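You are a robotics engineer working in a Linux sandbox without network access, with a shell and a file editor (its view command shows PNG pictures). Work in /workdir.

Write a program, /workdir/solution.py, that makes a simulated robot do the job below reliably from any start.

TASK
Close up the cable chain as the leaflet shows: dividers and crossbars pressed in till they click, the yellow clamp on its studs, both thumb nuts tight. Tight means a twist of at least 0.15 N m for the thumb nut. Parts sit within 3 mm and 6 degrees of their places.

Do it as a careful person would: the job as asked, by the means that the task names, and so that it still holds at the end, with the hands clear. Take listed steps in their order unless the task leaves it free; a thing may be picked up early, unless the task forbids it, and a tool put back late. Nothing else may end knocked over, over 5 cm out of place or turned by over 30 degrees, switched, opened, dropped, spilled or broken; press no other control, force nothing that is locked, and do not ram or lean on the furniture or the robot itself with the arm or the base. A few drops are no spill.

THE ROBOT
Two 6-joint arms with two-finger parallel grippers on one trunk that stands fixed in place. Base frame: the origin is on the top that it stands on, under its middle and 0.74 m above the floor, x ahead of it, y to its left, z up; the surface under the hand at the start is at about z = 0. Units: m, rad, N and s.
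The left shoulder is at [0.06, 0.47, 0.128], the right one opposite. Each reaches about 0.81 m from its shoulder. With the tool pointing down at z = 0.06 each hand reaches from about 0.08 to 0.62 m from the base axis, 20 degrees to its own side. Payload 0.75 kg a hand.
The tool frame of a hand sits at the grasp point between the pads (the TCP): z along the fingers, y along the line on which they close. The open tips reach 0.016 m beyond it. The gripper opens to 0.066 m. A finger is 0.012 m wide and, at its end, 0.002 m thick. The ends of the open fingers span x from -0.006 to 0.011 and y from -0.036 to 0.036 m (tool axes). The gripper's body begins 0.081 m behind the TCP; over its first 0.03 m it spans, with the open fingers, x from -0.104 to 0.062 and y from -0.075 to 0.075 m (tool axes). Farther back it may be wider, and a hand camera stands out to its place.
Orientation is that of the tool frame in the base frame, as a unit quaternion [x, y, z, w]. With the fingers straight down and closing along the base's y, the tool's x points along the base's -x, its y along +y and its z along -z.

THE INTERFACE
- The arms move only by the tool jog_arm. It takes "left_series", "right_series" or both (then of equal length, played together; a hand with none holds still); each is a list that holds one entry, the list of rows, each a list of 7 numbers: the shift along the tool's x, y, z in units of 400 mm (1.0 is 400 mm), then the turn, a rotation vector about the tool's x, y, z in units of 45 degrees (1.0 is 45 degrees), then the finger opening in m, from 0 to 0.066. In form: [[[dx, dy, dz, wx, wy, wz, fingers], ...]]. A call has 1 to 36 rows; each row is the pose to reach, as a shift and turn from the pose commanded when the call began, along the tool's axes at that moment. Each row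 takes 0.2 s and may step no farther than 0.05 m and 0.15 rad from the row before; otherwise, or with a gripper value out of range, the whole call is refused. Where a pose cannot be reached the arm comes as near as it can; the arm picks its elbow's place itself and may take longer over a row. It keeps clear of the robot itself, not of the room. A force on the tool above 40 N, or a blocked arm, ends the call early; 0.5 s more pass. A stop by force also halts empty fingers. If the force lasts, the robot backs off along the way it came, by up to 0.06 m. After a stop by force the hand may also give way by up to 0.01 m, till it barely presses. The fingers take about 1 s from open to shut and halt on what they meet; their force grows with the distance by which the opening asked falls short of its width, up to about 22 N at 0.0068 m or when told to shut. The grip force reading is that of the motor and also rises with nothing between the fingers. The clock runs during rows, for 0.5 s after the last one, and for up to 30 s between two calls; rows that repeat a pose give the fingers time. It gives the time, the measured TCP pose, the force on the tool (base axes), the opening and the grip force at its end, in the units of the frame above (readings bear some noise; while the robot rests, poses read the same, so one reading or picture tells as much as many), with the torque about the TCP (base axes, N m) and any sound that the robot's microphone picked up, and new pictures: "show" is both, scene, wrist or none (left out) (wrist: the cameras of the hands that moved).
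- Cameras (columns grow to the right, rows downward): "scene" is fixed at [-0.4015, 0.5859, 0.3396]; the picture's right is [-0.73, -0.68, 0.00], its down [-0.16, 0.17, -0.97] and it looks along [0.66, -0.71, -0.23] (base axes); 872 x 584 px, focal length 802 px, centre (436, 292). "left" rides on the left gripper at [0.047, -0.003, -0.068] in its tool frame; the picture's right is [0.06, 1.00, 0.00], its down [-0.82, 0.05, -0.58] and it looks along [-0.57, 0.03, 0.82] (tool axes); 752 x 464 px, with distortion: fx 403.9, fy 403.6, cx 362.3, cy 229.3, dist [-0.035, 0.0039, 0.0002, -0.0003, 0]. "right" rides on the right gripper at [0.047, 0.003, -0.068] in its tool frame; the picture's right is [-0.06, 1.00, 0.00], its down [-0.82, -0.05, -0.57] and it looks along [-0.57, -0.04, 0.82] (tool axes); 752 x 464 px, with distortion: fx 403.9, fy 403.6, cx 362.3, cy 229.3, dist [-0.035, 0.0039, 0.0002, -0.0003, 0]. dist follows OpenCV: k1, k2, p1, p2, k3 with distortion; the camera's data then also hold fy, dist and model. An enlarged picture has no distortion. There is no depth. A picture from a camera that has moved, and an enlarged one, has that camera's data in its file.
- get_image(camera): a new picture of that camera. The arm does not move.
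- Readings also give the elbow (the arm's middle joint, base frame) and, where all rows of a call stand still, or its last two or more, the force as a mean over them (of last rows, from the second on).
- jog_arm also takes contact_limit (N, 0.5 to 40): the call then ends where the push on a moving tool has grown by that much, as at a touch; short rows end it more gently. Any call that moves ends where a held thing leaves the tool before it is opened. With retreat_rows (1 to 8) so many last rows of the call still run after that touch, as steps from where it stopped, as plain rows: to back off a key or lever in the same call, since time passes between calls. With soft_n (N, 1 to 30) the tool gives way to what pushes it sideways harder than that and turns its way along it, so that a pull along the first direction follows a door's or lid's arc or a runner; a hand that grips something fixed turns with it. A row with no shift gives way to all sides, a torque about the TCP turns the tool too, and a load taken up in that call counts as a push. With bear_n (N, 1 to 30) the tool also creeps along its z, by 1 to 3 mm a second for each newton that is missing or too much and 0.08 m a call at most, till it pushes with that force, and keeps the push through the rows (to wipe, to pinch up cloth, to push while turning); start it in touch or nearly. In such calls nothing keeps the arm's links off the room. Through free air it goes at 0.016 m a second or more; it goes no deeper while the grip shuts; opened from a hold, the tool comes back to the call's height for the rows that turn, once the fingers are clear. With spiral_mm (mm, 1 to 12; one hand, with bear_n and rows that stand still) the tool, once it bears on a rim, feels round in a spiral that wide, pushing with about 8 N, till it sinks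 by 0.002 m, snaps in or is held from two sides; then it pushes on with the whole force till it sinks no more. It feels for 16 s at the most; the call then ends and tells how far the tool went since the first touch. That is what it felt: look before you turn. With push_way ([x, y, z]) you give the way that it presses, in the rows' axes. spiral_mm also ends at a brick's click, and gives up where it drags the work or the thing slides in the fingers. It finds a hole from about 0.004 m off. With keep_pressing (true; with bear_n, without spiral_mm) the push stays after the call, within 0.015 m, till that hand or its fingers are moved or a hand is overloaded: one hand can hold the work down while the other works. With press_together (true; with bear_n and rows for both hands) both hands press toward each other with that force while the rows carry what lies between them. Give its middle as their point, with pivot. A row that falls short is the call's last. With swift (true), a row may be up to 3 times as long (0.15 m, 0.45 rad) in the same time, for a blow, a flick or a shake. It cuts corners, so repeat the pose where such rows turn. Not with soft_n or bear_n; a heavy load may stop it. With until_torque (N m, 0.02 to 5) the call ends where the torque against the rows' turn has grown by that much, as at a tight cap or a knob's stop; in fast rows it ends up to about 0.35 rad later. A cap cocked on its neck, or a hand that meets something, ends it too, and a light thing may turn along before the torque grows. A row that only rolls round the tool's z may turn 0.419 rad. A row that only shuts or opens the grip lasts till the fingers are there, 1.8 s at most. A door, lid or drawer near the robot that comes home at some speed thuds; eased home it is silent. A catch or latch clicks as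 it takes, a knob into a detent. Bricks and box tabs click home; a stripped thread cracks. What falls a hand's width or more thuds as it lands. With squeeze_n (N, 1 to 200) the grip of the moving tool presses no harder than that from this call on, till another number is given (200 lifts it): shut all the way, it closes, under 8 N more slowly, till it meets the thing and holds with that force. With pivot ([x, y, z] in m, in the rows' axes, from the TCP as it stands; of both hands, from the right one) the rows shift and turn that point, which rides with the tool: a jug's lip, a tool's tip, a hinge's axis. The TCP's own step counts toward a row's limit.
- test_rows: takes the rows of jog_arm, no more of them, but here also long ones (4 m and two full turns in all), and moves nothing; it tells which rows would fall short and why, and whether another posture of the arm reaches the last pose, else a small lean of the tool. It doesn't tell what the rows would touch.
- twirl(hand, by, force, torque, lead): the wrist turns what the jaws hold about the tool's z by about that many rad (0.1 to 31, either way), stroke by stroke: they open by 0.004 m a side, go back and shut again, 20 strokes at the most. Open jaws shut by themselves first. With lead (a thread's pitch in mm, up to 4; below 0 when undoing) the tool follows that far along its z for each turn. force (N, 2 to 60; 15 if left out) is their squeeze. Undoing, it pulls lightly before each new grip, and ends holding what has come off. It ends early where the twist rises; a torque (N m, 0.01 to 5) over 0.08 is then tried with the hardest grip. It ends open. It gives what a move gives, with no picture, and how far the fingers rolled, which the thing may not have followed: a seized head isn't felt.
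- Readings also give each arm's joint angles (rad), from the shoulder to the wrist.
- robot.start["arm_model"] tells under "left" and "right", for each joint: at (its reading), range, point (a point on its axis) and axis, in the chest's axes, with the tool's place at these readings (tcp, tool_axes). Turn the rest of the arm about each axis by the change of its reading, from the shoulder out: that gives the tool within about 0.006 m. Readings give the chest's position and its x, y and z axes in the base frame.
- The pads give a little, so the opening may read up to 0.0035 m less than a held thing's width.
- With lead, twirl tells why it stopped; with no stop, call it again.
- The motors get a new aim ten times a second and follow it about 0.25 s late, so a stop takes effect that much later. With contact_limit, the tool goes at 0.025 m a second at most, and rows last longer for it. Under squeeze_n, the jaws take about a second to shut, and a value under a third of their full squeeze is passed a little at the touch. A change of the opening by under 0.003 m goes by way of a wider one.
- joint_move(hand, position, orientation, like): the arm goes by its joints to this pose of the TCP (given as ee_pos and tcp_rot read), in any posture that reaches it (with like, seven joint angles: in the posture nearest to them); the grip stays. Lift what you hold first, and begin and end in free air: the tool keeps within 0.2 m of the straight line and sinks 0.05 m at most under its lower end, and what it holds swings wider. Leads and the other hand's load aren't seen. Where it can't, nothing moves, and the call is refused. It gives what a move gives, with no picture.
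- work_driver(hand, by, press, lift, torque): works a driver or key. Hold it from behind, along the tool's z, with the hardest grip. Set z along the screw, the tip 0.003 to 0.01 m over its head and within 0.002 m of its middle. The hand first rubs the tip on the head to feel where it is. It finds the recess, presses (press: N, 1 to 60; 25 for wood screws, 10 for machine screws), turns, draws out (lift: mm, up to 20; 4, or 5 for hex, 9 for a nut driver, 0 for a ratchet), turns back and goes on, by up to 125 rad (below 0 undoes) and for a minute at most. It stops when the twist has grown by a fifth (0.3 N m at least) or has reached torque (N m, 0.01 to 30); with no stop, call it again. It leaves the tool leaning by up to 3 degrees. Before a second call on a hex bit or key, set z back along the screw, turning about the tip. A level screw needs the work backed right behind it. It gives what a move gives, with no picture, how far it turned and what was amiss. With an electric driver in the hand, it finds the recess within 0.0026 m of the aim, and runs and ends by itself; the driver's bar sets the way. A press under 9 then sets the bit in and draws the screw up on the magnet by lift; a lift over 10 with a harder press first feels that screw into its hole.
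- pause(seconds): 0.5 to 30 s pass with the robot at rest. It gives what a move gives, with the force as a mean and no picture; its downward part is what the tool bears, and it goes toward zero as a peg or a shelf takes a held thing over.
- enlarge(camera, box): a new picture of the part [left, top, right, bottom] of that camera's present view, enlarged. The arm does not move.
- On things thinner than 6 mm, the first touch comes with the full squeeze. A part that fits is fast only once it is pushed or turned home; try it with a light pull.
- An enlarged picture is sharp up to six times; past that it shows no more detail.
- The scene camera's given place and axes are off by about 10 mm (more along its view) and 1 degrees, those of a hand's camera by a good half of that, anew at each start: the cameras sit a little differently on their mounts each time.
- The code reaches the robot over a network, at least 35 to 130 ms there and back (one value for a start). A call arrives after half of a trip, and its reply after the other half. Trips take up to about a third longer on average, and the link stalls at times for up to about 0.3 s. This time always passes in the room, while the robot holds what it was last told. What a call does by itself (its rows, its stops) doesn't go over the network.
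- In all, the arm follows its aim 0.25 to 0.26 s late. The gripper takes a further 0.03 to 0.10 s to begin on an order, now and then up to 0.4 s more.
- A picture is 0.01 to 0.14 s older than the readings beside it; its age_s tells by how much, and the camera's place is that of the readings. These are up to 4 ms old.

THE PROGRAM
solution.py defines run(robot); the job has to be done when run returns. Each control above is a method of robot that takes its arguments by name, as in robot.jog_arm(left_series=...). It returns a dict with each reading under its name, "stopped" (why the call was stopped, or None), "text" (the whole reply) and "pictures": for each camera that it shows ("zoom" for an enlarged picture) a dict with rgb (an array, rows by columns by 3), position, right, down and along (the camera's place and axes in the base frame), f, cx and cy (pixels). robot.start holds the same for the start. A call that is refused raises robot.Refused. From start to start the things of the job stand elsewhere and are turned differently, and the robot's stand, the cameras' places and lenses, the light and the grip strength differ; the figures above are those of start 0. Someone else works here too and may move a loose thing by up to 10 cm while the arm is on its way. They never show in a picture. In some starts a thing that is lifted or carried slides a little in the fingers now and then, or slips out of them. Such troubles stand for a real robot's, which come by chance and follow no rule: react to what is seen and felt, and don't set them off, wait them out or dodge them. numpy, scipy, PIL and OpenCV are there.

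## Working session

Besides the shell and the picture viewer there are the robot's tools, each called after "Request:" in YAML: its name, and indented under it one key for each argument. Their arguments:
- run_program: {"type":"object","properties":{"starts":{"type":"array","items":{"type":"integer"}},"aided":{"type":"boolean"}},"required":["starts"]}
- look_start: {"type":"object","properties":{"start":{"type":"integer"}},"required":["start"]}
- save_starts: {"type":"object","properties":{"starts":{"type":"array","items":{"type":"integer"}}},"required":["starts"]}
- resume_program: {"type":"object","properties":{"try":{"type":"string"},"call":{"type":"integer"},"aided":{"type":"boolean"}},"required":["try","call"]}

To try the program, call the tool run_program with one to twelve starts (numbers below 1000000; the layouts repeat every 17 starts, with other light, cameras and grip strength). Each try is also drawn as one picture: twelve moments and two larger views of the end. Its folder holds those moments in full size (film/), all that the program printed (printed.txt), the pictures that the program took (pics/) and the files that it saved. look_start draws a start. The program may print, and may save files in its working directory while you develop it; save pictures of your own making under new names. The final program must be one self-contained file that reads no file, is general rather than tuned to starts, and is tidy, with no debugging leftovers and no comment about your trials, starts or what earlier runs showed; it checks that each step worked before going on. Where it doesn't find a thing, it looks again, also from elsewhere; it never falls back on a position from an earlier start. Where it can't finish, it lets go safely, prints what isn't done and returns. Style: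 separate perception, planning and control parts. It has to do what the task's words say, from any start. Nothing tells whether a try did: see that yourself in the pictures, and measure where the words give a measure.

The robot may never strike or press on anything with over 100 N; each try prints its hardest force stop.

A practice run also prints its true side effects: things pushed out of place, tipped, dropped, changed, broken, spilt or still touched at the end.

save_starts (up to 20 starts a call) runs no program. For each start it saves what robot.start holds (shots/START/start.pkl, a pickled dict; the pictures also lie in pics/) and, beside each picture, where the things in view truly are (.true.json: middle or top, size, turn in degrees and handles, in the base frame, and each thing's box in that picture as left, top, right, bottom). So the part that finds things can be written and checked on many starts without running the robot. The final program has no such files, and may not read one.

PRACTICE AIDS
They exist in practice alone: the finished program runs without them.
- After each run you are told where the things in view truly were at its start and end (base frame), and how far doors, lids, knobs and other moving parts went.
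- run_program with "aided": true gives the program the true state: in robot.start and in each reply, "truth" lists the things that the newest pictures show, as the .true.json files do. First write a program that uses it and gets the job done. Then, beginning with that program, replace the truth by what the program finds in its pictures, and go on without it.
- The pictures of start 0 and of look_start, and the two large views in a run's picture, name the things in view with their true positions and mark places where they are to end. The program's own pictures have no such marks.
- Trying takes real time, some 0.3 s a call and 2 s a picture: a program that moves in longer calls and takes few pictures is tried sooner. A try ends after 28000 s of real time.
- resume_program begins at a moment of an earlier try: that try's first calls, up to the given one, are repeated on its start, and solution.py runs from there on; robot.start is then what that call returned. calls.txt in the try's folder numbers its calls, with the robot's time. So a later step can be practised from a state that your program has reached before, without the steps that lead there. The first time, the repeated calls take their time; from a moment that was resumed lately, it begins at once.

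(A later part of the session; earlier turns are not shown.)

```bash
cd /workdir/dev; cat src/e_arm.py
```

```text
# ======================================================================================
# Control: kinematics, calibration and moves
# ======================================================================================

SIDES = ('left', 'right')
MOVING_JOINTS = [0, 1, 3, 4, 5, 6]
TRIM_JOINTS = [0, 4, 5]
SHOULDER, WRIST_ROLL = np.eye(6)[[1, 5]]
DOWN = np.diag([-1.0, 1.0, -1.0, 1.0])
WIDE_OPEN = 0.066


class Kinematics:
    """An arm's chain of joints as the robot describes it."""

    def __init__(self, description, chest):
        self.rest, self.limits, points, axes = (np.array(description[key])[MOVING_JOINTS]
                                                for key in ('at', 'range', 'point', 'axis'))
        self.points, self.axes = points + chest, unit(axes)
        self.skews = np.cross(np.eye(3), self.axes[:, None])
        tool = Rotation.from_matrix(np.array(description['tool_axes']).T)
        self.tool = pose(np.add(description['tcp'], chest), tool.as_rotvec())

    def forward(self, joints):
        """The tool's pose and its Jacobian in the base frame."""
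        t, step, points, axes = np.eye(4), np.eye(4), np.zeros((6, 3)), np.zeros((6, 3))
        for k, (angle, skew) in enumerate(zip(joints - self.rest, self.skews)):
            points[k], axes[k] = carry(t, self.points[k]), t[:3, :3] @ self.axes[k]
            step[:3, :3] = np.eye(3) + np.sin(angle) * skew + (1 - np.cos(angle)) * skew @ skew
            step[:3, 3] = self.points[k] - step[:3, :3] @ self.points[k]
            t = t @ step
        t = t @ self.tool
        return t, np.vstack([np.cross(axes, t[:3, 3] - points).T, axes.T])

    def solve(self, target, joints):
        """The joint angles next to the given ones that come closest to the target."""
        joints = joints.copy()
        for _ in range(25):
            reached, jacobian = self.forward(joints)
            miss = np.r_[target[:3, 3] - reached[:3, 3], rotvec_of(target @ inverse(reached))]
            if np.abs(miss).max() < 1e-5:
                break
            step = np.linalg.solve(jacobian.T @ jacobian + 1e-6 * np.eye(6), jacobian.T @ miss)
            joints += step / max(1.0, np.abs(step).max() / 0.5)
        return joints

    def rough_posture(self, target):
        """Joint angles with the elbow up from which to solve for a pose."""
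        way = target[:3, 3] - self.points[0]
        rest_way = self.tool[:3, 3] - self.points[0]
        swing = wrap(np.arctan2(way[1], way[0]) - np.arctan2(rest_way[1], rest_way[0]), 2 * np.pi)
        joints = np.array([self.rest[0] + swing * self.axes[0, 2], 0.4, 1.2, 0.0, 1.5, 0.0])
        roll = rotvec_of(inverse(self.forward(joints)[0]) @ target)[2]
        joints[5] = roll * np.sign(self.axes[5] @ self.tool[:3, 2])
        return joints


class Calibration:
    """A Kalman filter for the station's true pose and for what each arm misreads.

    An arm's errors are six joint offsets, the give of shoulder and elbow under their load, and
    a small displacement of the hand on the wrist.
    """

    ARM_DOUBT = np.r_[[0.035] * 6, 0.015, 0.015, [1.2 * MM] * 3, [0.006] * 3]
    STATION_DOUBT = np.array([0.03, 0.03, 0.002, 0.003, 0.003, 0.1])
    DRIFT = np.r_[[0.001] * 6, 0, 0, [0.3 * MM] * 3, [0.0005] * 3]
    SLOT = {'left': slice(6, 20), 'right': slice(20, 34)}

    def __init__(self, kinematics):
        self.kinematics = kinematics
        self.state = np.zeros(34)
        self.doubt = np.diag(np.r_[self.STATION_DOUBT, self.ARM_DOUBT, self.ARM_DOUBT] ** 2)
        self.first_guess = np.eye(4)
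        self.last_joints = {}

    @property
    def station(self):
        return self.first_guess @ pose(self.state[:3], self.state[3:6])

    def hand(self, side, joints):
        """Where the hand truly is at these joint readings, and how that depends on the state."""
        errors, arm = self.state[self.SLOT[side]], self.kinematics[side]
        load = -arm.forward(joints)[1][2, 1:3]
        tool, jacobian = arm.forward(joints + errors[:6] + np.r_[0, errors[6:8] * load, 0, 0, 0])
        change = np.zeros((6, len(self.state)))
        change[:, self.SLOT[side]] = np.c_[jacobian, jacobian[:, 1:3] * load,
                                           np.kron(np.eye(2), tool[:3, :3])]
        return tool @ pose(errors[8:11], errors[11:]), change

    def joints(self, side, hand, near):
        """The joint readings at which the hand truly has this pose."""
        arm, joints = self.kinematics[side], near
        for _ in range(3):
            error = inverse(self.hand(side, joints)[0]) @ arm.forward(joints)[0]
            joints = arm.solve(hand @ error, joints)
        return joints

    def _expect(self, side, joints):
        """The station's pose in the hand's frame, and how that changes with the state."""
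        hand, change = self.hand(side, joints)
        station = self.station
        at_station = change[:3] + np.cross(change[3:].T, (station - hand)[:3, 3]).T
        change = -np.vstack([station[:3, :3].T @ at_station, station[:3, :3].T @ change[3:]])
        change[:, :6] = np.eye(6)
        return inverse(hand) @ station, change

    def sighting_doubt(self, side, joints):
        """A generous covariance for where the station will be seen from the hand."""
        change, doubt = self._expect(side, joints)[1], self.doubt.copy()
        doubt[self.SLOT[side], self.SLOT[side]] += np.diag(self.DRIFT ** 2)
        return 16 * change @ doubt @ change.T

    def learn(self, side, joints, seen, doubt):
        """Take in the station's pose as seen from the hand, with that sighting's covariance."""
        travel = np.abs(joints - self.last_joints.get(side, joints)).max()
        self.last_joints[side] = joints
        slot = self.SLOT[side]
        self.doubt[slot, slot] += np.diag(self.DRIFT ** 2) * min(0.1 + 2 * travel, 1.0)
        before = self.state.copy()
        for _ in range(3):
            expected, change = self._expect(side, joints)
            miss = twist_of(inverse(expected) @ seen) + change @ (self.state - before)
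            gain = self.doubt @ change.T @ np.linalg.inv(change @ self.doubt @ change.T + doubt)
            self.state = before + gain @ miss
        self.doubt = self.doubt - gain @ change @ self.doubt


class Arm:
    """One arm's readings and moves. Its poses are true poses of the hand in the station's frame.

    Friction holds each joint until its command leads it by more than a band around a neutral
    value; at the shoulder both grow with the hand's reach. `bias` is a running correction to the
    neutral values, and `command` an estimate of the last command.
    """

    NEUTRAL = np.array([0.0, 0.0037, -0.006, 0.0, -0.0006, 0.0])
    BAND = np.array([0.0024, 0.0057, 0.007, 0.002, 0.0033, 0.003])
    NEUTRAL_BY_REACH, BAND_BY_REACH = -0.058 * SHOULDER, 0.029 * SHOULDER
    BIAS_RANGE = np.array([0.01, 0.008, 0.012, 0.02, 0.016, 0.012])
    STIFFNESS = np.array([270.0, 225.0])

    def __init__(self, robot, side, calibration):
        self.robot, self.side, self.calibration = robot, side, calibration
        self.kinematics = calibration.kinematics[side]
        self.opening = WIDE_OPEN
        self.bias = np.zeros(6)
        self.clicks = 0
        self.read(robot.start)
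        self.command = self.joints.copy()

    def read(self, reply):
        """Take over a reply; the joints are blended from the rounded pose and angles in it."""
        self.reply = reply
        angles = np.array(reply[self.side + '_joint angles'])[MOVING_JOINTS]
        tool, jacobian = self.kinematics.forward(angles)
        read = Rotation.from_quat(reply[self.side + '_tcp_rot']).as_rotvec()
        miss = np.r_[reply[self.side + '_ee_pos'] - tool[:3, 3],
                     rotvec_of(pose(rotvec=read) @ inverse(tool))]
        weighted = jacobian.T * [100, 100, 100, 1, 1, 1]
        self.joints = angles + np.linalg.solve(weighted @ jacobian + np.eye(6), weighted @ miss)
        self.gap = reply[self.side + '_finger_gap']
        self.twist = -np.dot(reply[self.side + '_moment'], tool[:3, 2])
        self.clicks += reply['text'].count('snap') - reply['text'].count('pop')

    def hand_at(self, joints):
        return inverse(self.calibration.station) @ self.calibration.hand(self.side, joints)[0]

    @property
    def hand(self):
        return self.hand_at(self.joints)

    @property
    def fingertips(self):
        return carry(self.hand, FINGERTIP)

    @property
    def shoulder(self):
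        return carry(inverse(self.calibration.station), self.kinematics.points[1])

    @property
    def lag(self):
        return self.command - self.joints

    def posture(self, hand):
        """The joint readings at which the hand has this pose, or None if it is out of reach."""
        hand = self.calibration.station @ hand
        joints = self.calibration.joints(self.side, hand, self.kinematics.rough_posture(hand))
        distance, angle = apart(self.calibration.hand(self.side, joints)[0], hand)
        limits = self.kinematics.limits
        inside = np.all((joints > limits[:, 0] + 0.08) & (joints < limits[:, 1] - 0.08))
        return joints if inside and distance < MM and angle < 0.5 else None

    def levers(self, joints):
        """How far the hand sinks with each joint's turn."""
        return -self.kinematics.forward(joints)[1][2]

    def lead_for(self, way=0.0, share=1.0, joints=None):
        """The lead that moves each joint the given way, or that rests it where that is zero."""
        reach = self.levers(self.joints if joints is None else joints)[1]
        return (self.NEUTRAL + self.NEUTRAL_BY_REACH * reach + self.bias
                + share * np.sign(way) * (self.BAND + self.BAND_BY_REACH * reach))

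    def _learn_bias(self, change):
        self.bias = np.clip(self.bias + change, -self.BIAS_RANGE, self.BIAS_RANGE)

    def _rows(self, commands):
        """The commands with more put in between wherever a step is too long for one row."""
        rows, before = [], self.command
        for command in commands:
            distance, angle = apart(*(self.kinematics.forward(c)[0] for c in (before, command)))
            only_rolls = np.abs(command - before)[:5].max() < 1e-9
            count = 1 + int(max(distance / 0.049, angle / (23.5 if only_rolls else 8.4)))
            rows += list(np.linspace(before, command, count + 1)[1:])
            before = command
        return rows

    def _series(self, commands):
        """Joint commands as the rows that the robot takes."""
        back = inverse(self.kinematics.forward(self.command)[0])
        twists = [twist_of(back @ self.kinematics.forward(c)[0]) for c in commands]
        return {self.side + '_series': [[
            [*(t[:3] / 0.4).tolist(), *(t[3:] / (np.pi / 4)).tolist(), float(self.opening)]
            for t in twists]]}

    def meets_itself(self, hand):
        """Whether the robot would refuse a pose, or one a little beyond, to keep clear of itself."""
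        inward = unit((self.shoulder - hand[:3, 3]) * (1, 1, 0))
        joints = self.posture(shift(*(4 * MM * inward - (0, 0, 4 * MM))) @ hand)
        if joints is None or joints[2] < 2.35:
            return False
        rows = np.linspace(self.command, joints, 4)[1:]
        return 'row 3:' in self.robot.test_rows(**self._series(rows))['text']

    def _call(self, control, **arguments):
        try:
            self.read(control(**arguments))
        except self.robot.Refused as refusal:
            raise Mishap(f'{self.side} arm refused a move: {refusal}') from refusal

    def anchor(self):
        """Rest the arm where it is by an absolute command, so that the command is known exactly."""
        self.command = self.joints + self.lead_for()
        tool = self.kinematics.forward(self.command)[0]
        self._call(self.robot.joint_move, hand=self.side, position=tool[:3, 3].tolist(),
                   orientation=Rotation.from_matrix(tool[:3, :3]).as_quat().tolist(),
                   like=np.insert(self.joints, 2, 0.0).tolist())

    def play(self, commands, **options):
        """Run through joint commands, one a row. Tells whether they ran to their end."""
        commands = self._rows(commands)
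        for first in range(0, len(commands), 36):
            part = commands[first:first + 36]
            self._call(self.robot.jog_arm, **self._series(part), **options)
            self.command = self.joints.copy() if self.reply['stopped'] else part[-1]
            if self.reply['stopped']:
                return False
            if 'out of reach' in self.reply['text']:
                self.anchor()
        return True

    def must_play(self, commands):
        if not self.play(commands):
            raise Mishap(f'{self.side} arm stopped: {self.reply["stopped"]}')

    def line(self, start, end, step):
        """Postures that lead the tool in a straight line, starting and ending gently."""
        a, b = self.kinematics.forward(start)[0], self.kinematics.forward(end)[0]
        length = np.linalg.norm(b[:3, 3] - a[:3, 3])
        sweep = np.abs(end - start)
        rolling = max(sweep[3], abs(end[5] - start[5] - (end[0] - start[0])), sweep[5] - sweep[0])
        count = int(np.ceil(1.25 * max(length / step, apart(a, b)[1] / 7.5, rolling / 0.14, 0.1)))
        postures = []
        for share in np.arange(1, count + 1) / count:
            share = 0.5 * share + 0.5 * share * share * (3 - 2 * share)
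            joints = start + share * (end - start)
            target = self.kinematics.forward(joints)[0]
            target[:3, 3] = a[:3, 3] + share * (b[:3, 3] - a[:3, 3])
            postures.append(self.kinematics.solve(target, joints))
        return postures

    def move(self, *hands, step=0.045):
        """Go through free air in straight lines, with the lead that each joint's friction asks for."""
        path, before = [self.joints], self.hand
        for hand in hands:
            distance, angle = apart(before, hand)
            goal = (self.calibration.joints(self.side, self.calibration.station @ hand, path[-1])
                    if distance < 0.03 and angle < 10 else self.posture(hand))
            if goal is None:
                raise Mishap(f'{self.side} arm cannot reach its goal')
            path += self.line(path[-1], goal, step)
            before = hand
        commands, way, held = [], np.zeros(6), self.joints
        for joints in path[1:]:
            moves = np.abs(joints - held) > 0.001
            way, held = np.where(moves, joints - held, way), np.where(moves, joints, held)
            commands.append(joints + self.lead_for(way, joints=joints))
        self.must_play(commands + commands[-1:])
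        if apart(self.hand, hands[-1])[0] > 0.025:
            raise Mishap(f'{self.side} arm is held up')
        steady = (path[-1] - path[-4:][0]) * np.sign(way) > 0.01
        self._learn_bias(0.35 * (self.lag - self.lead_for(way)) * steady)

    def grip(self, opening):
        self.opening = opening
        self.must_play([self.command])

    def relax(self):
        """Stop pushing, wherever the hand is."""
        self.must_play([self.joints + self.lead_for()])

    def landing(self, held, goal, radius):
        """How far from a goal a held frame would land if the shoulder alone lowered it.

        The third number is the turn about the vertical as an arc of the given radius. Also gives
        how the three change with the waist and with the wrist's pitch and roll.
        """
        hand, goal = self.calibration.station @ self.hand, self.calibration.station @ goal
        jacobian = self.kinematics.forward(self.joints)[1]
        rates = jacobian[:3] + np.cross(jacobian[3:].T, hand[:3, :3] @ held[:3, 3]).T
        fall = np.c_[np.eye(2), -rates[:2, 1] / rates[2, 1]]
        miss = np.r_[fall @ (hand @ held - goal)[:3, 3], rotvec_of(hand @ held @ inverse(goal))[2]]
        scale = np.array([1, 1, radius])
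        return miss * scale, np.vstack([fall @ rates, jacobian[5]])[:, TRIM_JOINTS] * scale[:, None]

    def aim(self, held, goal, radius, tolerance=0.5 * MM, tries=10):
        """Trim waist and wrist until the held frame would land on the goal.

        The robot overlooks tiny changes of its command, so each trim comes with a nudge to the
        shoulder that stays within that joint's friction.
        """
        bias = self.bias
        for attempt in range(tries):
            miss, rates = self.landing(held, goal, radius)
            if np.abs(miss).max() < tolerance * (1 + 0.06 * attempt):
                return
            trim = -np.linalg.solve(rates, miss)
            way = np.zeros(6)
            way[TRIM_JOINTS] = trim * (np.abs(trim) * np.linalg.norm(rates, axis=0) > 0.7 * tolerance)
            command = self.joints + 0.9 * way + self.lead_for(way, 0.7)
            self.must_play([command - 0.008 * SHOULDER, command])
            self._learn_bias(0.25 * (self.lag - self.lead_for(way, 0.7)) * (way != 0))
        self.bias = bias

    def sink(self, depth, force=0.0):
        """Lower the hand by the shoulder alone, and press with a force where it is held up."""
        levers = self.levers(self.joints)
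        way = SHOULDER * max(depth, 0.3 * MM) / levers[1]
        start = self.joints + self.lead_for(way)
        way[1:3] += force * levers[1:3] / self.STIFFNESS
        self.must_play([start + way / 2, start + way])
        overshoot = max(0.0, self.lead_for(way)[1] - self.lag[1])
        self._learn_bias(-0.5 * overshoot * SHOULDER)

    def roll(self, angle, pace=0.4, **options):
        """Turn the hand about its own axis, by `pace` rad a row. Tells whether it went all the way."""
        count = max(1, int(np.ceil(abs(angle) / pace)))
        end = self.command + WRIST_ROLL * angle
        return self.play(np.linspace(self.command, end, count + 1)[1:], **options)
```

```bash
cd /workdir/dev; cat src/f_find.py src/g_bench.py
```

```text
# ======================================================================================
# Perception: the hand cameras, and finding things by their colours
# ======================================================================================

# A colour's warmth, greenness and lightness, taken from its logarithm and counted from the
# table's, hardly depend on light and camera. A tone is a range for each of the three.
TONE_AXES = np.array([[1, 0, -1], [-0.5, 1, -0.5], LUMINANCE]).T
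TONES = {
    'table': ((-0.12, 0.1), (-0.05, 0.08), (-0.7, 0.4)),
    'grey': ((-0.05, 0.12), (-0.22, -0.06), (0.05, 1.0)),
    'dark': ((-0.06, 0.14), (-0.22, -0.06), (-1.6, -0.12)),
    'yellow': ((0.45, 3.0), (0.07, 1.0), (-0.9, 1.0)),
    'orange': ((0.65, 3.0), (-0.33, 0.05), (-1.0, 0.3)),
    'red': ((0.6, 3.0), (-1.5, -0.35), (-1.4, 0.3)),
    'green': ((-1.0, -0.15), (0.2, 1.0), (-1.0, 0.4)),
    'blue': ((-2.0, -0.45), (-0.4, 0.05), (-1.2, 0.3)),
}

# A chart is a view of the table from straight above, with rows along x and columns along y.
CELL = 2.5 * MM
CHART = np.stack(np.meshgrid(np.arange(-0.5, 0.7, CELL), np.arange(-0.7, 0.7, CELL),
                             indexing='ij'), -1)


def has_tone(colours, tone, margin=0.0):
    low, high = np.transpose(TONES[tone])
    return cv2.inRange(colours, low - margin, high + margin) > 0


class Pattern:
    """How a thing looks from above: rectangles (mm) that should or should not have a tone.

    Each patch is a tone, a weight and its rectangles. A perfect match scores 1.
    """

    def __init__(self, height, yaws, patches):
        self.height, self.yaws, self.patches = height * MM, yaws, patches
        self.tones = {tone for tone, _, _ in patches}
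        farthest = max(np.hypot(*np.abs(area).max(1)) for _, _, areas in patches for area in areas)
        self.radius = int(np.ceil(farthest * MM / CELL))

    def stencils(self, yaw):
        steps = np.arange(-self.radius, self.radius + 1) * CELL / MM
        x, y = np.moveaxis(np.stack(np.meshgrid(steps, steps, indexing='ij'), -1)
                           @ turn(z=yaw)[:2, :2], -1, 0)
        stencils = {tone: np.zeros(x.shape, np.float32) for tone in self.tones}
        for tone, weight, areas in self.patches:
            inside = np.any([(x >= xs[0]) & (x <= xs[1]) & (y >= ys[0]) & (y <= ys[1])
                             for xs, ys in areas], 0)
            stencils[tone] += weight * inside / inside.sum()
        return stencils

    def search(self, charts, least, most=8):
        """Scores and poses on the table of the best matches in charts of each tone."""
        rows, columns = np.nonzero(np.any([chart != 0 for chart in charts.values()], 0))
        if not len(rows):
            return []
        window = np.s_[rows.min():rows.max() + 1, columns.min():columns.max() + 1]
        scores = np.array([sum(cv2.filter2D(charts[tone][window], -1, stencil,
                                            borderType=cv2.BORDER_CONSTANT)
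                               for tone, stencil in self.stencils(yaw).items())
                           for yaw in self.yaws])
        best, places, matches = scores.max(0), CHART[window], []
        while best.max() > least and len(matches) < most:
            cell = np.unravel_index(best.argmax(), best.shape)
            placed = shift(*places[cell]) @ turn(z=self.yaws[scores[:, cell[0], cell[1]].argmax()])
            matches.append((best[cell], placed))
            offsets = np.abs((places - places[cell]) @ placed[:2, :2])
            best[np.all(offsets < (0.018, self.radius * CELL), -1)] = -1
        return matches


def blob_pattern(tone, width, length, height, yaws):
    """The pattern of a plain rectangle that stands out from what is around it."""
    x, y = width / 2, length / 2
    rim = [((s * (x + 9) - 3, s * (x + 9) + 3), (-y, y)) for s in (-1, 1)]
    ends = [((-x, x), (s * (y + 9) - 4, s * (y + 9) + 4)) for s in (-1, 1)]
    return Pattern(height, yaws, [(tone, 0.65, [((2 - x, x - 2), (2 - y, y - 2))]),
                                  (tone, -0.25, rim), (tone, -0.1, ends)])


HOSES = (('blue', -34), ('green', 0), ('red', 34))
STATION_PATTERN = Pattern(20, range(-30, 31, 2), [
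    *((tone, 0.2, [(around(x, 12), (-250, 200))]) for tone, x in HOSES),
    *((tone, -0.07, [(around(x, 12), y) for y in ((-310, -255), (205, 260))]) for tone, x in HOSES),
    ('yellow', 0.19, [(around(x, 12), y) for _, x in HOSES for y in ((-272, -252), (202, 222))])])
LEAFLET_PATTERN = Pattern(0, range(-20, 21, 2), [
    ('table', 0.35, [((-20, -2), (-210, 210))]), ('table', -0.45, [((2, 40), (-208, 208))]),
    ('table', 0.2, [((0, 60), y) for y in ((-240, -213), (213, 240))])])


class Eye:
    """A hand's camera. `mount` is the hand's pose in the camera frame."""

    def __init__(self, arm):
        self.arm = arm
        stated = Picture(arm.robot.start['pictures'][arm.side]).stated
        self.mount = inverse(stated) @ arm.kinematics.forward(arm.joints)[0]

    def shoot(self):
        side = self.arm.side
        return View(self, Picture(self.arm.robot.get_image(camera=side)['pictures'][side]))

    def find_mount(self, views):
        """Measure the mount by the outline of the fingers. Tells whether they were recognised."""
        offsets = np.vstack([np.zeros(3), np.eye(3), -np.eye(3)]) * 7 * MM
        best = max((fit_edges(view.picture, fingers_model(view.gap), self.mount,
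                              [8 * MM] * 3 + [0.006] * 3, reaches=(30, 12, 5, 3), spacing=3,
                              ground=self.mount @ shift(z=0.2) @ turn(x=180),
                              start=shift(*offset) @ self.mount)
                    for view in views for offset in offsets), key=lambda fit: fit.count)
        if best.support > 0.5:
            self.mount = best.placed
        return best.support > 0.5


class View:
    """A hand camera's picture. Its poses are in the station's frame as that is known by now.

    `known` is a list of the things known to be there, as pairs of model and pose.
    """

    def __init__(self, eye, picture):
        self.eye, self.picture = eye, picture
        self.joints, self.gap = eye.arm.joints, eye.arm.gap

    @property
    def hand(self):
        return self.eye.arm.hand_at(self.joints)

    @property
    def ground(self):
        """The station's pose in the camera frame."""
        return self.eye.mount @ inverse(self.hand)

    def before_camera(self, known):
        ground = self.ground
        return ([(fingers_model(self.gap), self.eye.mount)]
                + [(model, ground @ placed) for model, placed in known])

    def fit(self, model, guess, slack, known, start=None, **options):
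        """Fit a model to the picture, beginning at `start` or else at the guess."""
        ground = self.ground
        fit = fit_edges(self.picture, model, ground @ guess, slack, self.before_camera(known),
                        None if model is STATION else ground,
                        start=None if start is None else ground @ start, **options)
        return Fit(inverse(ground) @ fit.placed, fit.support, fit.count, fit.doubt)


class Tones:
    """The tones seen in a view, beside those to be expected from what is known."""

    STEP = 2.0

    def __init__(self, view, known):
        picture, self.ground = view.picture, view.ground
        shape = (int(picture.height / self.STEP), int(picture.width / self.STEP))
        self.lens = np.eye(3)
        self.lens[:2] = np.c_[np.diag(picture.focal), picture.centre] / self.STEP
        rays = np.stack([*np.indices(shape)[::-1], np.ones(shape)], -1) @ np.linalg.inv(self.lens).T
        hits = Hits(rays.reshape(-1, 3), view.before_camera(known), self.ground)
        descent = rays @ self.ground[:3, 2]
        self.heights = inverse(self.ground)[2, 3] + descent * hits.depth.reshape(shape)
        blind = (((hits.thing == 0) | (hits.material == MATERIAL['unknown'])).reshape(shape)
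                 | (descent > -0.42 * np.linalg.norm(rays, axis=-1)))
        self.clear = cv2.dilate(blind.astype(np.uint8), np.ones((5, 5))) == 0
        seen = np.log(picture.colours(picture.project(rays)) + 12) @ TONE_AXES
        bare = seen[self.clear & (hits.thing == -1).reshape(shape)]
        table = PALETTE[MATERIAL['table']] @ TONE_AXES
        self.expected = (hits.expected() @ TONE_AXES - table).reshape(seen.shape)
        for spread in ((0.9, 0.11, 1.2), (0.15, 0.05, 0.6), (0.08, 0.04, 0.4)):
            alike = bare[np.all(np.abs(bare - table) < spread, 1)]
            table = np.median(alike, 0) if len(alike) > 50 else table
        self.seen = seen - table

    def chart(self, tone, height):
        """Where a tone shows at a height: 1 if nothing known explains it, -1 where it is plainly
        absent, and 0 where that cannot be told."""
        shown = has_tone(self.seen, tone)
        explained = has_tone(self.expected, tone, 0.06) & (self.heights > 0.5 * MM)
        votes = self.clear * (1.0 * (shown & ~explained) - (~shown & (self.heights < 0.012)))
        cells = np.array([[0, CELL, CHART[0, 0, 0]], [CELL, 0, CHART[0, 0, 1]],
                          [0, 0, height], [0, 0, 1]])
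        return cv2.warpPerspective(votes.astype(np.float32), self.lens @ self.ground[:3] @ cells,
                                   CHART.shape[1::-1], flags=cv2.INTER_LINEAR | cv2.WARP_INVERSE_MAP)

    def charts(self, pattern, raised=0.0):
        return {tone: self.chart(tone, pattern.height + raised) for tone in pattern.tones}


# ======================================================================================
# Perception: what lies where on the bench
# ======================================================================================

class Kind:
    """A kind of loose part. Sizes are given in mm, angles in degrees.

    `width` is what the fingers span and `rest` how high its middle lies on the table. It looks
    the same after a turn by `symmetry`. Each of the `holds` is a place for the fingertips in its
    frame with the hand's heading, the best one first. Lowered onto its seat, it first touches
    at the height `touch`, has gone in at `engaged`, and has to fit `radius` from its middle.
    `slack` tells how far from where it was last seen it is looked for.
    """

    def __init__(self, name, model, pattern, width, rest, symmetry, holds, touch, engaged, radius,
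                 slack):
        self.name, self.model, self.pattern = name, model, pattern
        self.symmetry, self.holds = symmetry, holds
        self.width, self.rest, self.radius = width * MM, rest * MM, radius * MM
        self.touch, self.engaged = touch * MM, engaged * MM
        self.slack = np.r_[np.multiply(slack[:3], MM), np.radians(slack[3:])]

    def alike(self, a, b, distance, angle):
        """Whether two poses of such a part differ by less than a distance and an angle."""
        between = inverse(a) @ b
        yaw = wrap(heading(between), self.symmetry) * (self.symmetry > 90)
        tilt = np.degrees(np.arccos(np.clip(between[2, 2], -1, 1)))
        return np.linalg.norm(between[:3, 3]) < distance and np.hypot(yaw, tilt) < angle


DIVIDERS = Kind('divider', DIVIDER, None, width=4, rest=22, symmetry=180, holds=[(0, 0, 2, 0)],
                touch=7, engaged=4, radius=7, slack=(2, 3, 1.2, 3, 3, 5))
CROSSBARS = Kind('crossbar', CROSSBAR, blob_pattern('grey', 22, 110, 11, range(-90, 90, 10)),
                 width=21.8, rest=4, symmetry=180, holds=[(0, y, -2, -90) for y in (24, 6, 40, -40)],
                 touch=7.8, engaged=3, radius=53, slack=(10, 10, 6, 6, 6, 10))
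CLAMPS = Kind('clamp', CLAMP, blob_pattern('yellow', 24, 144, 15, range(-90, 90, 10)),
              width=24, rest=9, symmetry=180, holds=[(0, y, -3, 90) for y in (-28, -8, -44)],
              touch=32, engaged=28.5, radius=58, slack=(10, 10, 3, 2, 2, 10))
NUTS = Kind('thumb nut', NUT, blob_pattern('dark', 23, 23, 12, [0]),
            width=23.3, rest=8, symmetry=15, holds=[(-2.5, 0, z, 15) for z in (-2, 2)],
            touch=14, engaged=10.5, radius=3, slack=(10, 10, 3, 3, 3, 30))

CLICKING = (DIVIDERS, CROSSBARS)

# Where the parts belong, in the order of the leaflet's steps.
SEATS = {
    DIVIDERS: [shift(x * MM, y * MM, 0.023) @ turn(z=90) for x, y in SLOTS],
    CROSSBARS: [shift(0, y * MM, 0.050) @ turn(z=90) for y in OPEN_LINKS],
    CLAMPS: [shift(0, STUDS[0][1] * MM, 0.025) @ turn(z=90)],
    NUTS: [shift(x * MM, y * MM, 0.042) for x, y in STUDS],
}
RACK_SEATS = [shift(RACK_X * MM, y * MM, 0.026) for y in RACK_PLACES]
LEVELS = (0.0, 0.011, 0.024, 0.054)    # table, rack, hoses and chain walls
STRAYS = [np.eye(4), shift(x=0.006), shift(x=-0.006), shift(y=0.006), shift(y=-0.006), shift(z=0.008)]


class Part:
    """A part with its pose, and the hand's poses at which it could not be taken.

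    A part is `stuck` if it sits in the mouth of a seat but pressing has not brought it home.
    """

    def __init__(self, kind, placed):
        self.kind, self.placed = kind, placed
        self.failed_holds, self.stuck = [], False


class Bench:
    """What is known about the things on the bench, in the station's frame."""

    def __init__(self, calibration):
        self.calibration = calibration
        self.loose, self.fitted = [], []
        self.leaflet = None
        self.last_lost, self.unsought = {}, set()

    def of(self, kind):
        return [part for part in self.loose if part.kind is kind]

    def known(self, without=()):
        """All known things as pairs of model and pose."""
        things = [(STATION, np.eye(4)), (ROBOT, inverse(self.calibration.station))]
        things += [(LEAFLET, self.leaflet)] if self.leaflet is not None else []
        return things + [(part.kind.model, part.placed) for part in self.loose + self.fitted
                         if part not in without]

    def missing(self, kind):
        return len(SEATS[kind]) - sum(part.kind is kind for part in self.loose + self.fitted)

    def lose(self, part, place):
        """Note that a part has gone missing about a place."""
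        if part in self.loose:
            self.loose.remove(part)
        self.last_lost[part.kind] = place
        self.unsought.add(part.kind)

    def within_reach(self, point):
        point = carry(self.calibration.station, point)
        return any(np.linalg.norm(point - arm.points[1]) < 0.7
                   for arm in self.calibration.kinematics.values())

    def _fit_station(self, view, others, reaches, start=None, slack=(0.05,) * 3 + (0.15,) * 3):
        return view.fit(STATION, np.eye(4), slack, self.known()[1:] + others, start, reaches=reaches)

    def _learn(self, view, fit):
        trusted = fit.support > 0.55 and fit.count > 120
        if trusted:
            self.calibration.learn(view.eye.arm.side, view.joints,
                                   inverse(view.hand) @ fit.placed, 4 * fit.doubt)
        return trusted

    def sight(self, view, others=()):
        """Improve the calibration with a view of the station. Tells whether it was recognised."""
        doubt = self.calibration.sighting_doubt(view.eye.arm.side, view.joints)
        return any(self._learn(view, self._fit_station(view, list(others), reaches, slack=slack))
                   for reaches, slack in (((12, 5, 3), doubt), ((30, 14, 6, 3), 4 * doubt)))

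    def find_station(self, views):
        """Find the station in the views of one hand that is not calibrated yet."""
        matches = [(score, placed, view) for view in views for score, placed
                   in STATION_PATTERN.search(Tones(view, []).charts(STATION_PATTERN), 0.12, 1)]
        matches.sort(key=lambda match: -match[0])
        fits = [(self._fit_station(view, [], (24, 12, 6, 3), placed @ shift(y=slip * MM)), view)
                for _, placed, view in matches[:2] for slip in (0, -PITCH, PITCH)]
        if not fits:
            return False
        fit, best = max(fits, key=lambda pair: pair[0].support ** 2 * pair[0].count)
        if not self.calibration.last_joints:
            level = shift(*fit.placed[:2, 3]) @ turn(z=heading(fit.placed))
            self.calibration.first_guess, fit.placed = level, inverse(level) @ fit.placed
        if not self._learn(best, fit):
            return False
        for _, _, view in matches:
            if view is not best:
                self.sight(view)
        return True

    def find_leaflet(self, views):
        """The leaflet stands behind the chain, where the bare table is seen to end."""
        charts = np.array([Tones(view, self.known()).chart('table', 0) for view in views])
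        bare = np.where(charts.max(0) > 0.5, 1, charts.min(0))
        bare[(CHART[..., 0] < 0.065) | (CHART[..., 0] > 0.25)] = 0
        for _, placed in LEAFLET_PATTERN.search({'table': bare}, 0.3, 1):
            self.leaflet = placed

    def fit(self, view, part, starts=(np.eye(4),), reaches=(10, 5, 3), slack=None, least=0.5):
        """The best fit of a part about where it is thought to be, or None if it is not there.

        `starts` are changes of its pose to begin from, tried until one fits well.
        """
        fits = []
        for start in starts:
            fits.append(view.fit(part.kind.model, part.placed @ start,
                                 part.kind.slack if slack is None else slack, self.known([part]),
                                 reaches=reaches, spacing=2.5))
            if fits[-1].support > 0.78 and fits[-1].count > 40:
                break
        return max((fit for fit in fits if fit.support > least and fit.count > 15), default=None,
                   key=lambda fit: fit.support + 0.06 * (fit is fits[0]))

    def find_again(self, view, part, reaches):
        """Bring a part's pose up to date. If it is not there any more, look for it in the view."""
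        fit = self.fit(view, part, STRAYS, reaches)
        if fit is None:
            self.lose(part, part.placed[:3, 3])
            self.discover([view], part.kind, LEVELS)
            raise Mishap(f'a {part.kind.name} is not where it was')
        part.placed = fit.placed

    def _sighted(self, kind, placed, views):
        """The surest fit of such a part among some views, with its view, or None."""
        fits = [(fit, view) for view in views if (fit := self.fit(view, Part(kind, placed)))]
        return min(fits, key=lambda pair: np.trace(pair[0].doubt[:3, :3]) / pair[0].support ** 4,
                   default=None)

    def _is_new(self, kind, placed, view):
        """Whether a sighting is neither a fitted part nor in line with a known loose one."""
        place = placed[:3, 3]
        line = unit(place - inverse(view.ground)[:3, 3])
        offsets = [np.cross(part.placed[:3, 3] - place, line) for part in self.of(kind)]
        offsets += [part.placed[:3, 3] - place for part in self.fitted if part.kind is kind]
        return all(np.linalg.norm(offset) > 0.016 for offset in offsets)

    def find_dividers(self, views):
        """Add the dividers that stand in the rack or in the chain."""
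        for placed in RACK_SEATS + SEATS[DIVIDERS] * (DIVIDERS in self.last_lost):
            if sighted := self._sighted(DIVIDERS, placed, views):
                seen = sighted[0].placed
                if all(apart(part.placed, seen)[0] > 0.016 for part in self.loose + self.fitted):
                    upright = DIVIDERS.alike(seen, placed, 4 * MM, 8)
                    self.loose.append(Part(DIVIDERS, placed if upright else seen))

    def discover(self, views, kind, levels=(0.0,)):
        """Add new parts of a kind that the views show lying on the table or at other levels."""
        if kind.pattern is None:
            return self.find_dividers(views[-1::-3])
        tones, sightings = [Tones(view, self.known()) for view in views], []
        for level in levels:
            charts = np.array([each.chart(*kind.pattern.tones, kind.pattern.height + level)
                               for each in tones])
            merged = dict.fromkeys(kind.pattern.tones, np.clip(charts.sum(0), -1, 1))
            for _, placed in kind.pattern.search(merged, 0.55):
                if self.within_reach(placed[:3, 3]):
                    near = np.linalg.norm(CHART - placed[:2, 3], axis=-1) < kind.radius + 0.01
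                    shown = np.maximum(charts[:, near], 0).sum(1)
                    sightings.append(self._sighted(
                        kind, shift(z=kind.rest + level) @ placed,
                        [views[k] for k in np.argsort(-shown)[:3] if shown[k] > 0]))
        for fit, view in sorted(filter(None, sightings), key=lambda pair: -pair[0].support):
            if self._is_new(kind, fit.placed, view):
                self.loose.append(Part(kind, fit.placed))
```

```bash
cd /workdir/dev; cat src/h_plan.py
```

```text
# ======================================================================================
# Planning: grips, routes and viewpoints
# ======================================================================================

NEVER = np.inf
LEAN_COSTS = {0: 0.0, -10: 0.6, 10: 0.7, -20: 1.6, 20: 1.9, -30: 4.0, 30: 4.0}
MARGIN_COSTS = {6 * MM: 0.0, 3 * MM: 1.0, 1 * MM: 2.5}
RELAY_COST = 2.5
RELEASE_MARGINS = (9 * MM, 6.5 * MM, 4.3 * MM)
TRAVEL_HEIGHT = 0.095
LANE_X = -0.08
NUT_STEP = np.pi / 6

# Points on the gripper's body and camera, with some room to spare.
BODY = np.vstack([box('unknown', (-108, 66), (-78, 78), (-200, -79)).surface(20 * MM),
                  box('unknown', (25, 75), (-25, 25), (-80, -55)).surface(12 * MM)])


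@functools.cache
def hull(opening):
    """Points on the outside of the hand at an opening in m."""
    side = opening / 2 / MM + 32
    fingers = np.vstack([s.surface(3 * MM) for s in fingers_model(opening).solids[::2]])
    return np.vstack([fingers, box('unknown', (-28, 22), (-side, side), (-80, -41)).surface(12 * MM),
                      BODY])


def downward(x, y, z, yaw, lean=0.0):
    """The hand with its fingertips at a point, leaning about the line on which they close."""
    return shift(x, y, z) @ turn(z=yaw) @ DOWN @ turn(y=lean) @ shift(*-FINGERTIP)


def grips_of(kind):
    """The poses that a part may have in the hand, with their costs, the cheapest first."""
    grips = [(0.9 * rank + cost, inverse(downward(x * MM, y * MM, z * MM, yaw, lean)))
             for rank, (x, y, z, yaw) in enumerate(kind.holds) for lean, cost in LEAN_COSTS.items()]
    return sorted(grips, key=lambda grip: grip[0])


def turns_of(kind):
    return [turn(z=angle) for angle in range(0, 360, kind.symmetry)]


def cheapest(options, otherwise=None):
    """The option whose first entry is the least."""
    return min(options, key=lambda option: option[0], default=otherwise)


def clearance(points, things, enough):
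    return min((model.distance(carry(inverse(placed), points), enough) for model, placed in things),
               default=enough)


class Transfer:
    """How an arm is to take a part and where it is to put it.

    `grip` is the part's pose in the hand once it is `turned` into a pose that looks the same.
    """

    def __init__(self, cost, arm, part, grip, turned, margin, goal):
        self.cost, self.arm, self.part, self.grip = cost, arm, part, grip
        self.turned, self.margin, self.goal = turned, margin, goal
        self.final = True

    @property
    def grasp(self):
        return self.part.placed @ self.turned @ inverse(self.grip)


class Planner:
    """Chooses arms, grips and ways by what they cost in reach and in room for the hand."""

    def __init__(self, bench, arms):
        self.bench, self.arms = bench, arms

    @staticmethod
    def strain(arm, hand):
        """What it costs an arm to work at a pose and just above it."""
        cost = 0.0
        for height in (0.025, 0.0):
            joints = arm.posture(shift(z=height) @ hand)
            if joints is None or joints[2] < 0.25:
                return NEVER
            cost = max(cost, 10 * max(0.0, 0.6 - joints[2]) + 5 * max(0.0, abs(joints[5]) - 2.6)
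                       + 3 * max(0.0, joints[2] - 2.45))
        return cost

    def crowding(self, hand, opening, without=(), wanted=4 * MM):
        """What it costs that the hand comes close to other things."""
        points = carry(hand, hull(opening))
        room = clearance(points, self.bench.known(without), wanted)
        return NEVER if min(room, points[:, 2].min()) < -1.5 * MM else 3 * (1 - room / wanted) ** 2

    def release_opening(self, hand, part):
        """The widest opening that there is room for when a part is let go of."""
        openings = [part.kind.width + 2 * margin for margin in RELEASE_MARGINS]
        return min(openings, key=lambda opening: self.crowding(hand, opening, [part], 1.5 * MM))

    def _taking(self, arm, grip, part, bound):
        """The cost, turn and finger margin of the best way to take a part with a grip."""
        best = bound, None, None
        for turned in turns_of(part.kind):
            hand = part.placed @ turned @ inverse(grip)
            cost = self.strain(arm, hand) + 0.1 * apart(hand, arm.hand)[1] / 180
            cost += 1.5 * sum(distance < 8 * MM and angle < 8
                              for distance, angle in (apart(hand, h) for h in part.failed_holds))
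            option = best
            for margin, narrowness in MARGIN_COSTS.items():
                if cost + narrowness < option[0]:
                    crowding = self.crowding(hand, part.kind.width + 2 * margin, [part])
                    option = cheapest([option, (cost + narrowness + crowding, turned, margin)])
            if option is not best and not arm.meets_itself(hand):
                best = option
        return best

    def putting(self, arm, grip, kind, place, parts=(), height=0.0):
        """The cost and pose of the best way to bring a part to a place with a grip.

        The camera should face the middle of the station, as that is what it steers by.
        """
        best = NEVER, None
        for turned in turns_of(kind):
            hand = shift(z=height) @ place @ turned @ inverse(grip)
            cost = self.strain(arm, hand) + 0.15 - 0.15 * unit(hand[:2, 3]) @ hand[:2, 0]
            if cost < best[0]:
                cost += self.crowding(hand, kind.width + 2 * RELEASE_MARGINS[-1], parts, 2 * MM)
                best = cheapest([best, (cost, place @ turned)])
        return best

    def transfer(self, parts, place, arms, height=0.0, bound=NEVER):
        """The best way for one arm to bring one of the parts to a place, or None.

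        The part is let go of at `height` above that place.
        """
        best, kind = None, parts[0].kind
        for (grip_cost, grip), arm in itertools.product(grips_of(kind), arms):
            if grip_cost >= bound:
                break
            put_cost, goal = self.putting(arm, grip, kind, place, parts, height)
            for part in parts:
                cost = grip_cost + put_cost + apart(part.placed, place)[0]
                if cost < bound:
                    take_cost, turned, margin = self._taking(arm, grip, part, bound - cost)
                    if turned is not None:
                        bound = cost + take_cost
                        best = Transfer(bound, arm, part, grip, turned, margin, goal)
        return best

    def spots(self, kind, without=()):
        """Free places on the rack where a part can be left, those best for both arms first."""
        places = RACK_SEATS if kind is DIVIDERS else [
            shift(RACK_X * MM, y * MM, RACK_TOP * MM + kind.rest) @ turn(z=90 * (kind is CROSSBARS))
            for y in range(-88, 89, 44)]
        outline = np.vstack([solid.surface(5 * MM) for solid in kind.model.solids])
        others = [(part.kind.model, part.placed) for part in self.bench.loose if part not in without]
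        return sorted((place for place in places
                       if clearance(carry(place, outline), others, 0.03) > 0.025),
                      key=lambda place: abs((self.bench.calibration.station @ place)[1, 3]))

    def set_aside(self, parts, arms):
        """The best way to put one of the parts on the rack, or None."""
        for spot in self.spots(parts[0].kind):
            plan = self.transfer(parts, spot, arms)
            if plan:
                plan.final = False
                return plan
        return None

    def delivery(self, parts, seat):
        """The next transfer on the way to a seat: straight there, or to the rack first."""
        kind = parts[0].kind
        height = kind.engaged if kind in (CLAMPS, NUTS) else 0.0
        best = self.transfer(parts, seat, self.arms, height)
        for spot in self.spots(kind)[:2]:
            bound = (best.cost if best else NEVER) - RELAY_COST
            onward = bound > 0 and self.transfer([Part(kind, spot)], seat, self.arms, height, bound)
            first = onward and self.transfer(parts, spot, self.arms, 0.0, bound - onward.cost)
            if first:
                best, first.final = first, False
                best.cost += onward.cost + RELAY_COST
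        return best

    def touching(self, point, yaws, arms, without):
        """The arm and pose with which shut fingertips best come down on a point, or None."""
        options = [(cost + self.strain(arm, hand), arm, hand) for lean, cost in LEAN_COSTS.items()
                   for hand in (downward(*point, yaw, lean) for yaw in yaws) for arm in arms]
        cost, arm, hand = cheapest(
            [(cost + 0.3 * apart(hand, arm.hand)[1] / 180 + self.crowding(hand, 0.0, without), arm, hand)
             for cost, arm, hand in options if cost < NEVER], (NEVER, None, None))
        return (arm, hand) if cost < NEVER else None

    def strokes(self, point):
        """For turning a nut with the fingertips at a point: the arm, its pose at the beginning
        of a stroke, and the longest stroke that keeps the hand clear of the leaflet."""
        options = []
        for arm in self.arms:
            hands = [shift(*point) @ turn(z=yaw) @ DOWN @ shift(z=-FINGERTIP[2])
                     for yaw in range(0, 360, 15)]
            postures = [(joints, hand) for hand in hands if (joints := arm.posture(hand)) is not None]
            postures.sort(key=lambda pair: pair[0][5])
            for free, run in itertools.groupby(postures, lambda pair: pair[0][2] > 0.25 and clearance(
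                    carry(pair[1], BODY), self.bench.known(), 0.01) > 2 * MM):
                run = list(run)
                stroke = NUT_STEP * min((len(run) - 1) // 2, 9)
                if free and stroke > 0:
                    spare = (len(run) - 1 - round(2 * stroke / NUT_STEP)) // 2
                    options.append((1 / stroke + max(0.0, 0.6 - run[0][0][2]), arm, run[spare][1], stroke))
        if not options:
            raise Mishap('no arm can turn the nut')
        return cheapest(options)[1:]

    def lookout(self, point, preferred_yaw):
        """An arm and a pose from which its camera looks down on a point, or None."""
        options = []
        for arm, yaw, (lean, cost) in itertools.product(self.arms, range(0, 360, 45),
                                                        ((20, 0.0), (0, 0.5), (-20, 1.5))):
            hand = downward(0, 0, 0, yaw, lean)
            hand = shift(*(point - carry(hand, (-0.035, 0, 0.15)))) @ hand
            cost += self.strain(arm, hand) + abs(wrap(yaw - preferred_yaw)) / 90
            if cost < NEVER and carry(hand, FINGERTIP)[2] > TRAVEL_HEIGHT:
                options.append((cost + self.crowding(hand, WIDE_OPEN, wanted=0.02), arm, hand))
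        cost, arm, hand = cheapest(options, (NEVER, None, None))
        return (arm, hand) if cost < NEVER else None

    @staticmethod
    def drawn_in(arm, hand):
        """The pose itself or, if that is too far, the next one toward the shoulder."""
        inward = unit((arm.shoulder - hand[:3, 3]) * (1, 1, 0))
        for pull in np.arange(0, 0.25, 0.01):
            joints = arm.posture(shift(*inward * pull) @ hand)
            if joints is not None and joints[2] > 0.25:
                return shift(*inward * pull) @ hand
        raise Mishap(f'{arm.side} arm finds no way')

    def tall_things(self):
        return [(model, placed) for model, placed in self.bench.known() if model in (ROBOT, LEAFLET)]

    def viewpoint(self, arm, hand, back):
        """A pose drawn back toward the camera's side as far as there is room, for a better view."""
        hands = [self.drawn_in(arm, hand @ shift(x=share * back)) for share in (1, 0.5, 0)]
        return max(hands, key=lambda hand: clearance(carry(hand, BODY), self.tall_things(), 5 * MM))

    def route(self, arm, goal):
        """Poses that lead up, over everything on the bench and down to a goal.

        Where the straight way passes the leaflet or the robot too closely, it takes a lane
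        between the two.
        """
        ends = [self.drawn_in(arm, shift(z=max(0.0, TRAVEL_HEIGHT - carry(hand, FINGERTIP)[2])) @ hand)
                for hand in (arm.hand, goal)]
        tall = self.tall_things()
        wanted = min(clearance(carry(hand, BODY), tall, 0.017) for hand in ends) - 2 * MM
        options = []
        for by_lane in ((), (0,), (1,), (0, 1)):
            try:
                way = [ends[0], *(self.drawn_in(arm, shift(LANE_X - ends[k][0, 3]) @ ends[k])
                                  for k in by_lane), ends[1]]
            except Mishap:
                continue
            postures = [arm.posture(hand) for hand in way]
            room = min(clearance(carry(arm.hand_at(joints), BODY), tall, 0.02)
                       for a, b in zip(postures, postures[1:]) for joints in arm.line(a, b, 0.03))
            options.append((-room, way))
            if room >= wanted:
                break
        way = [arm.hand, *cheapest(options)[1]]
        return [hand for before, hand in zip(way, way[1:])
                if not np.allclose(hand, before, atol=MM) and not np.allclose(hand, goal, atol=MM)] + [goal]
```

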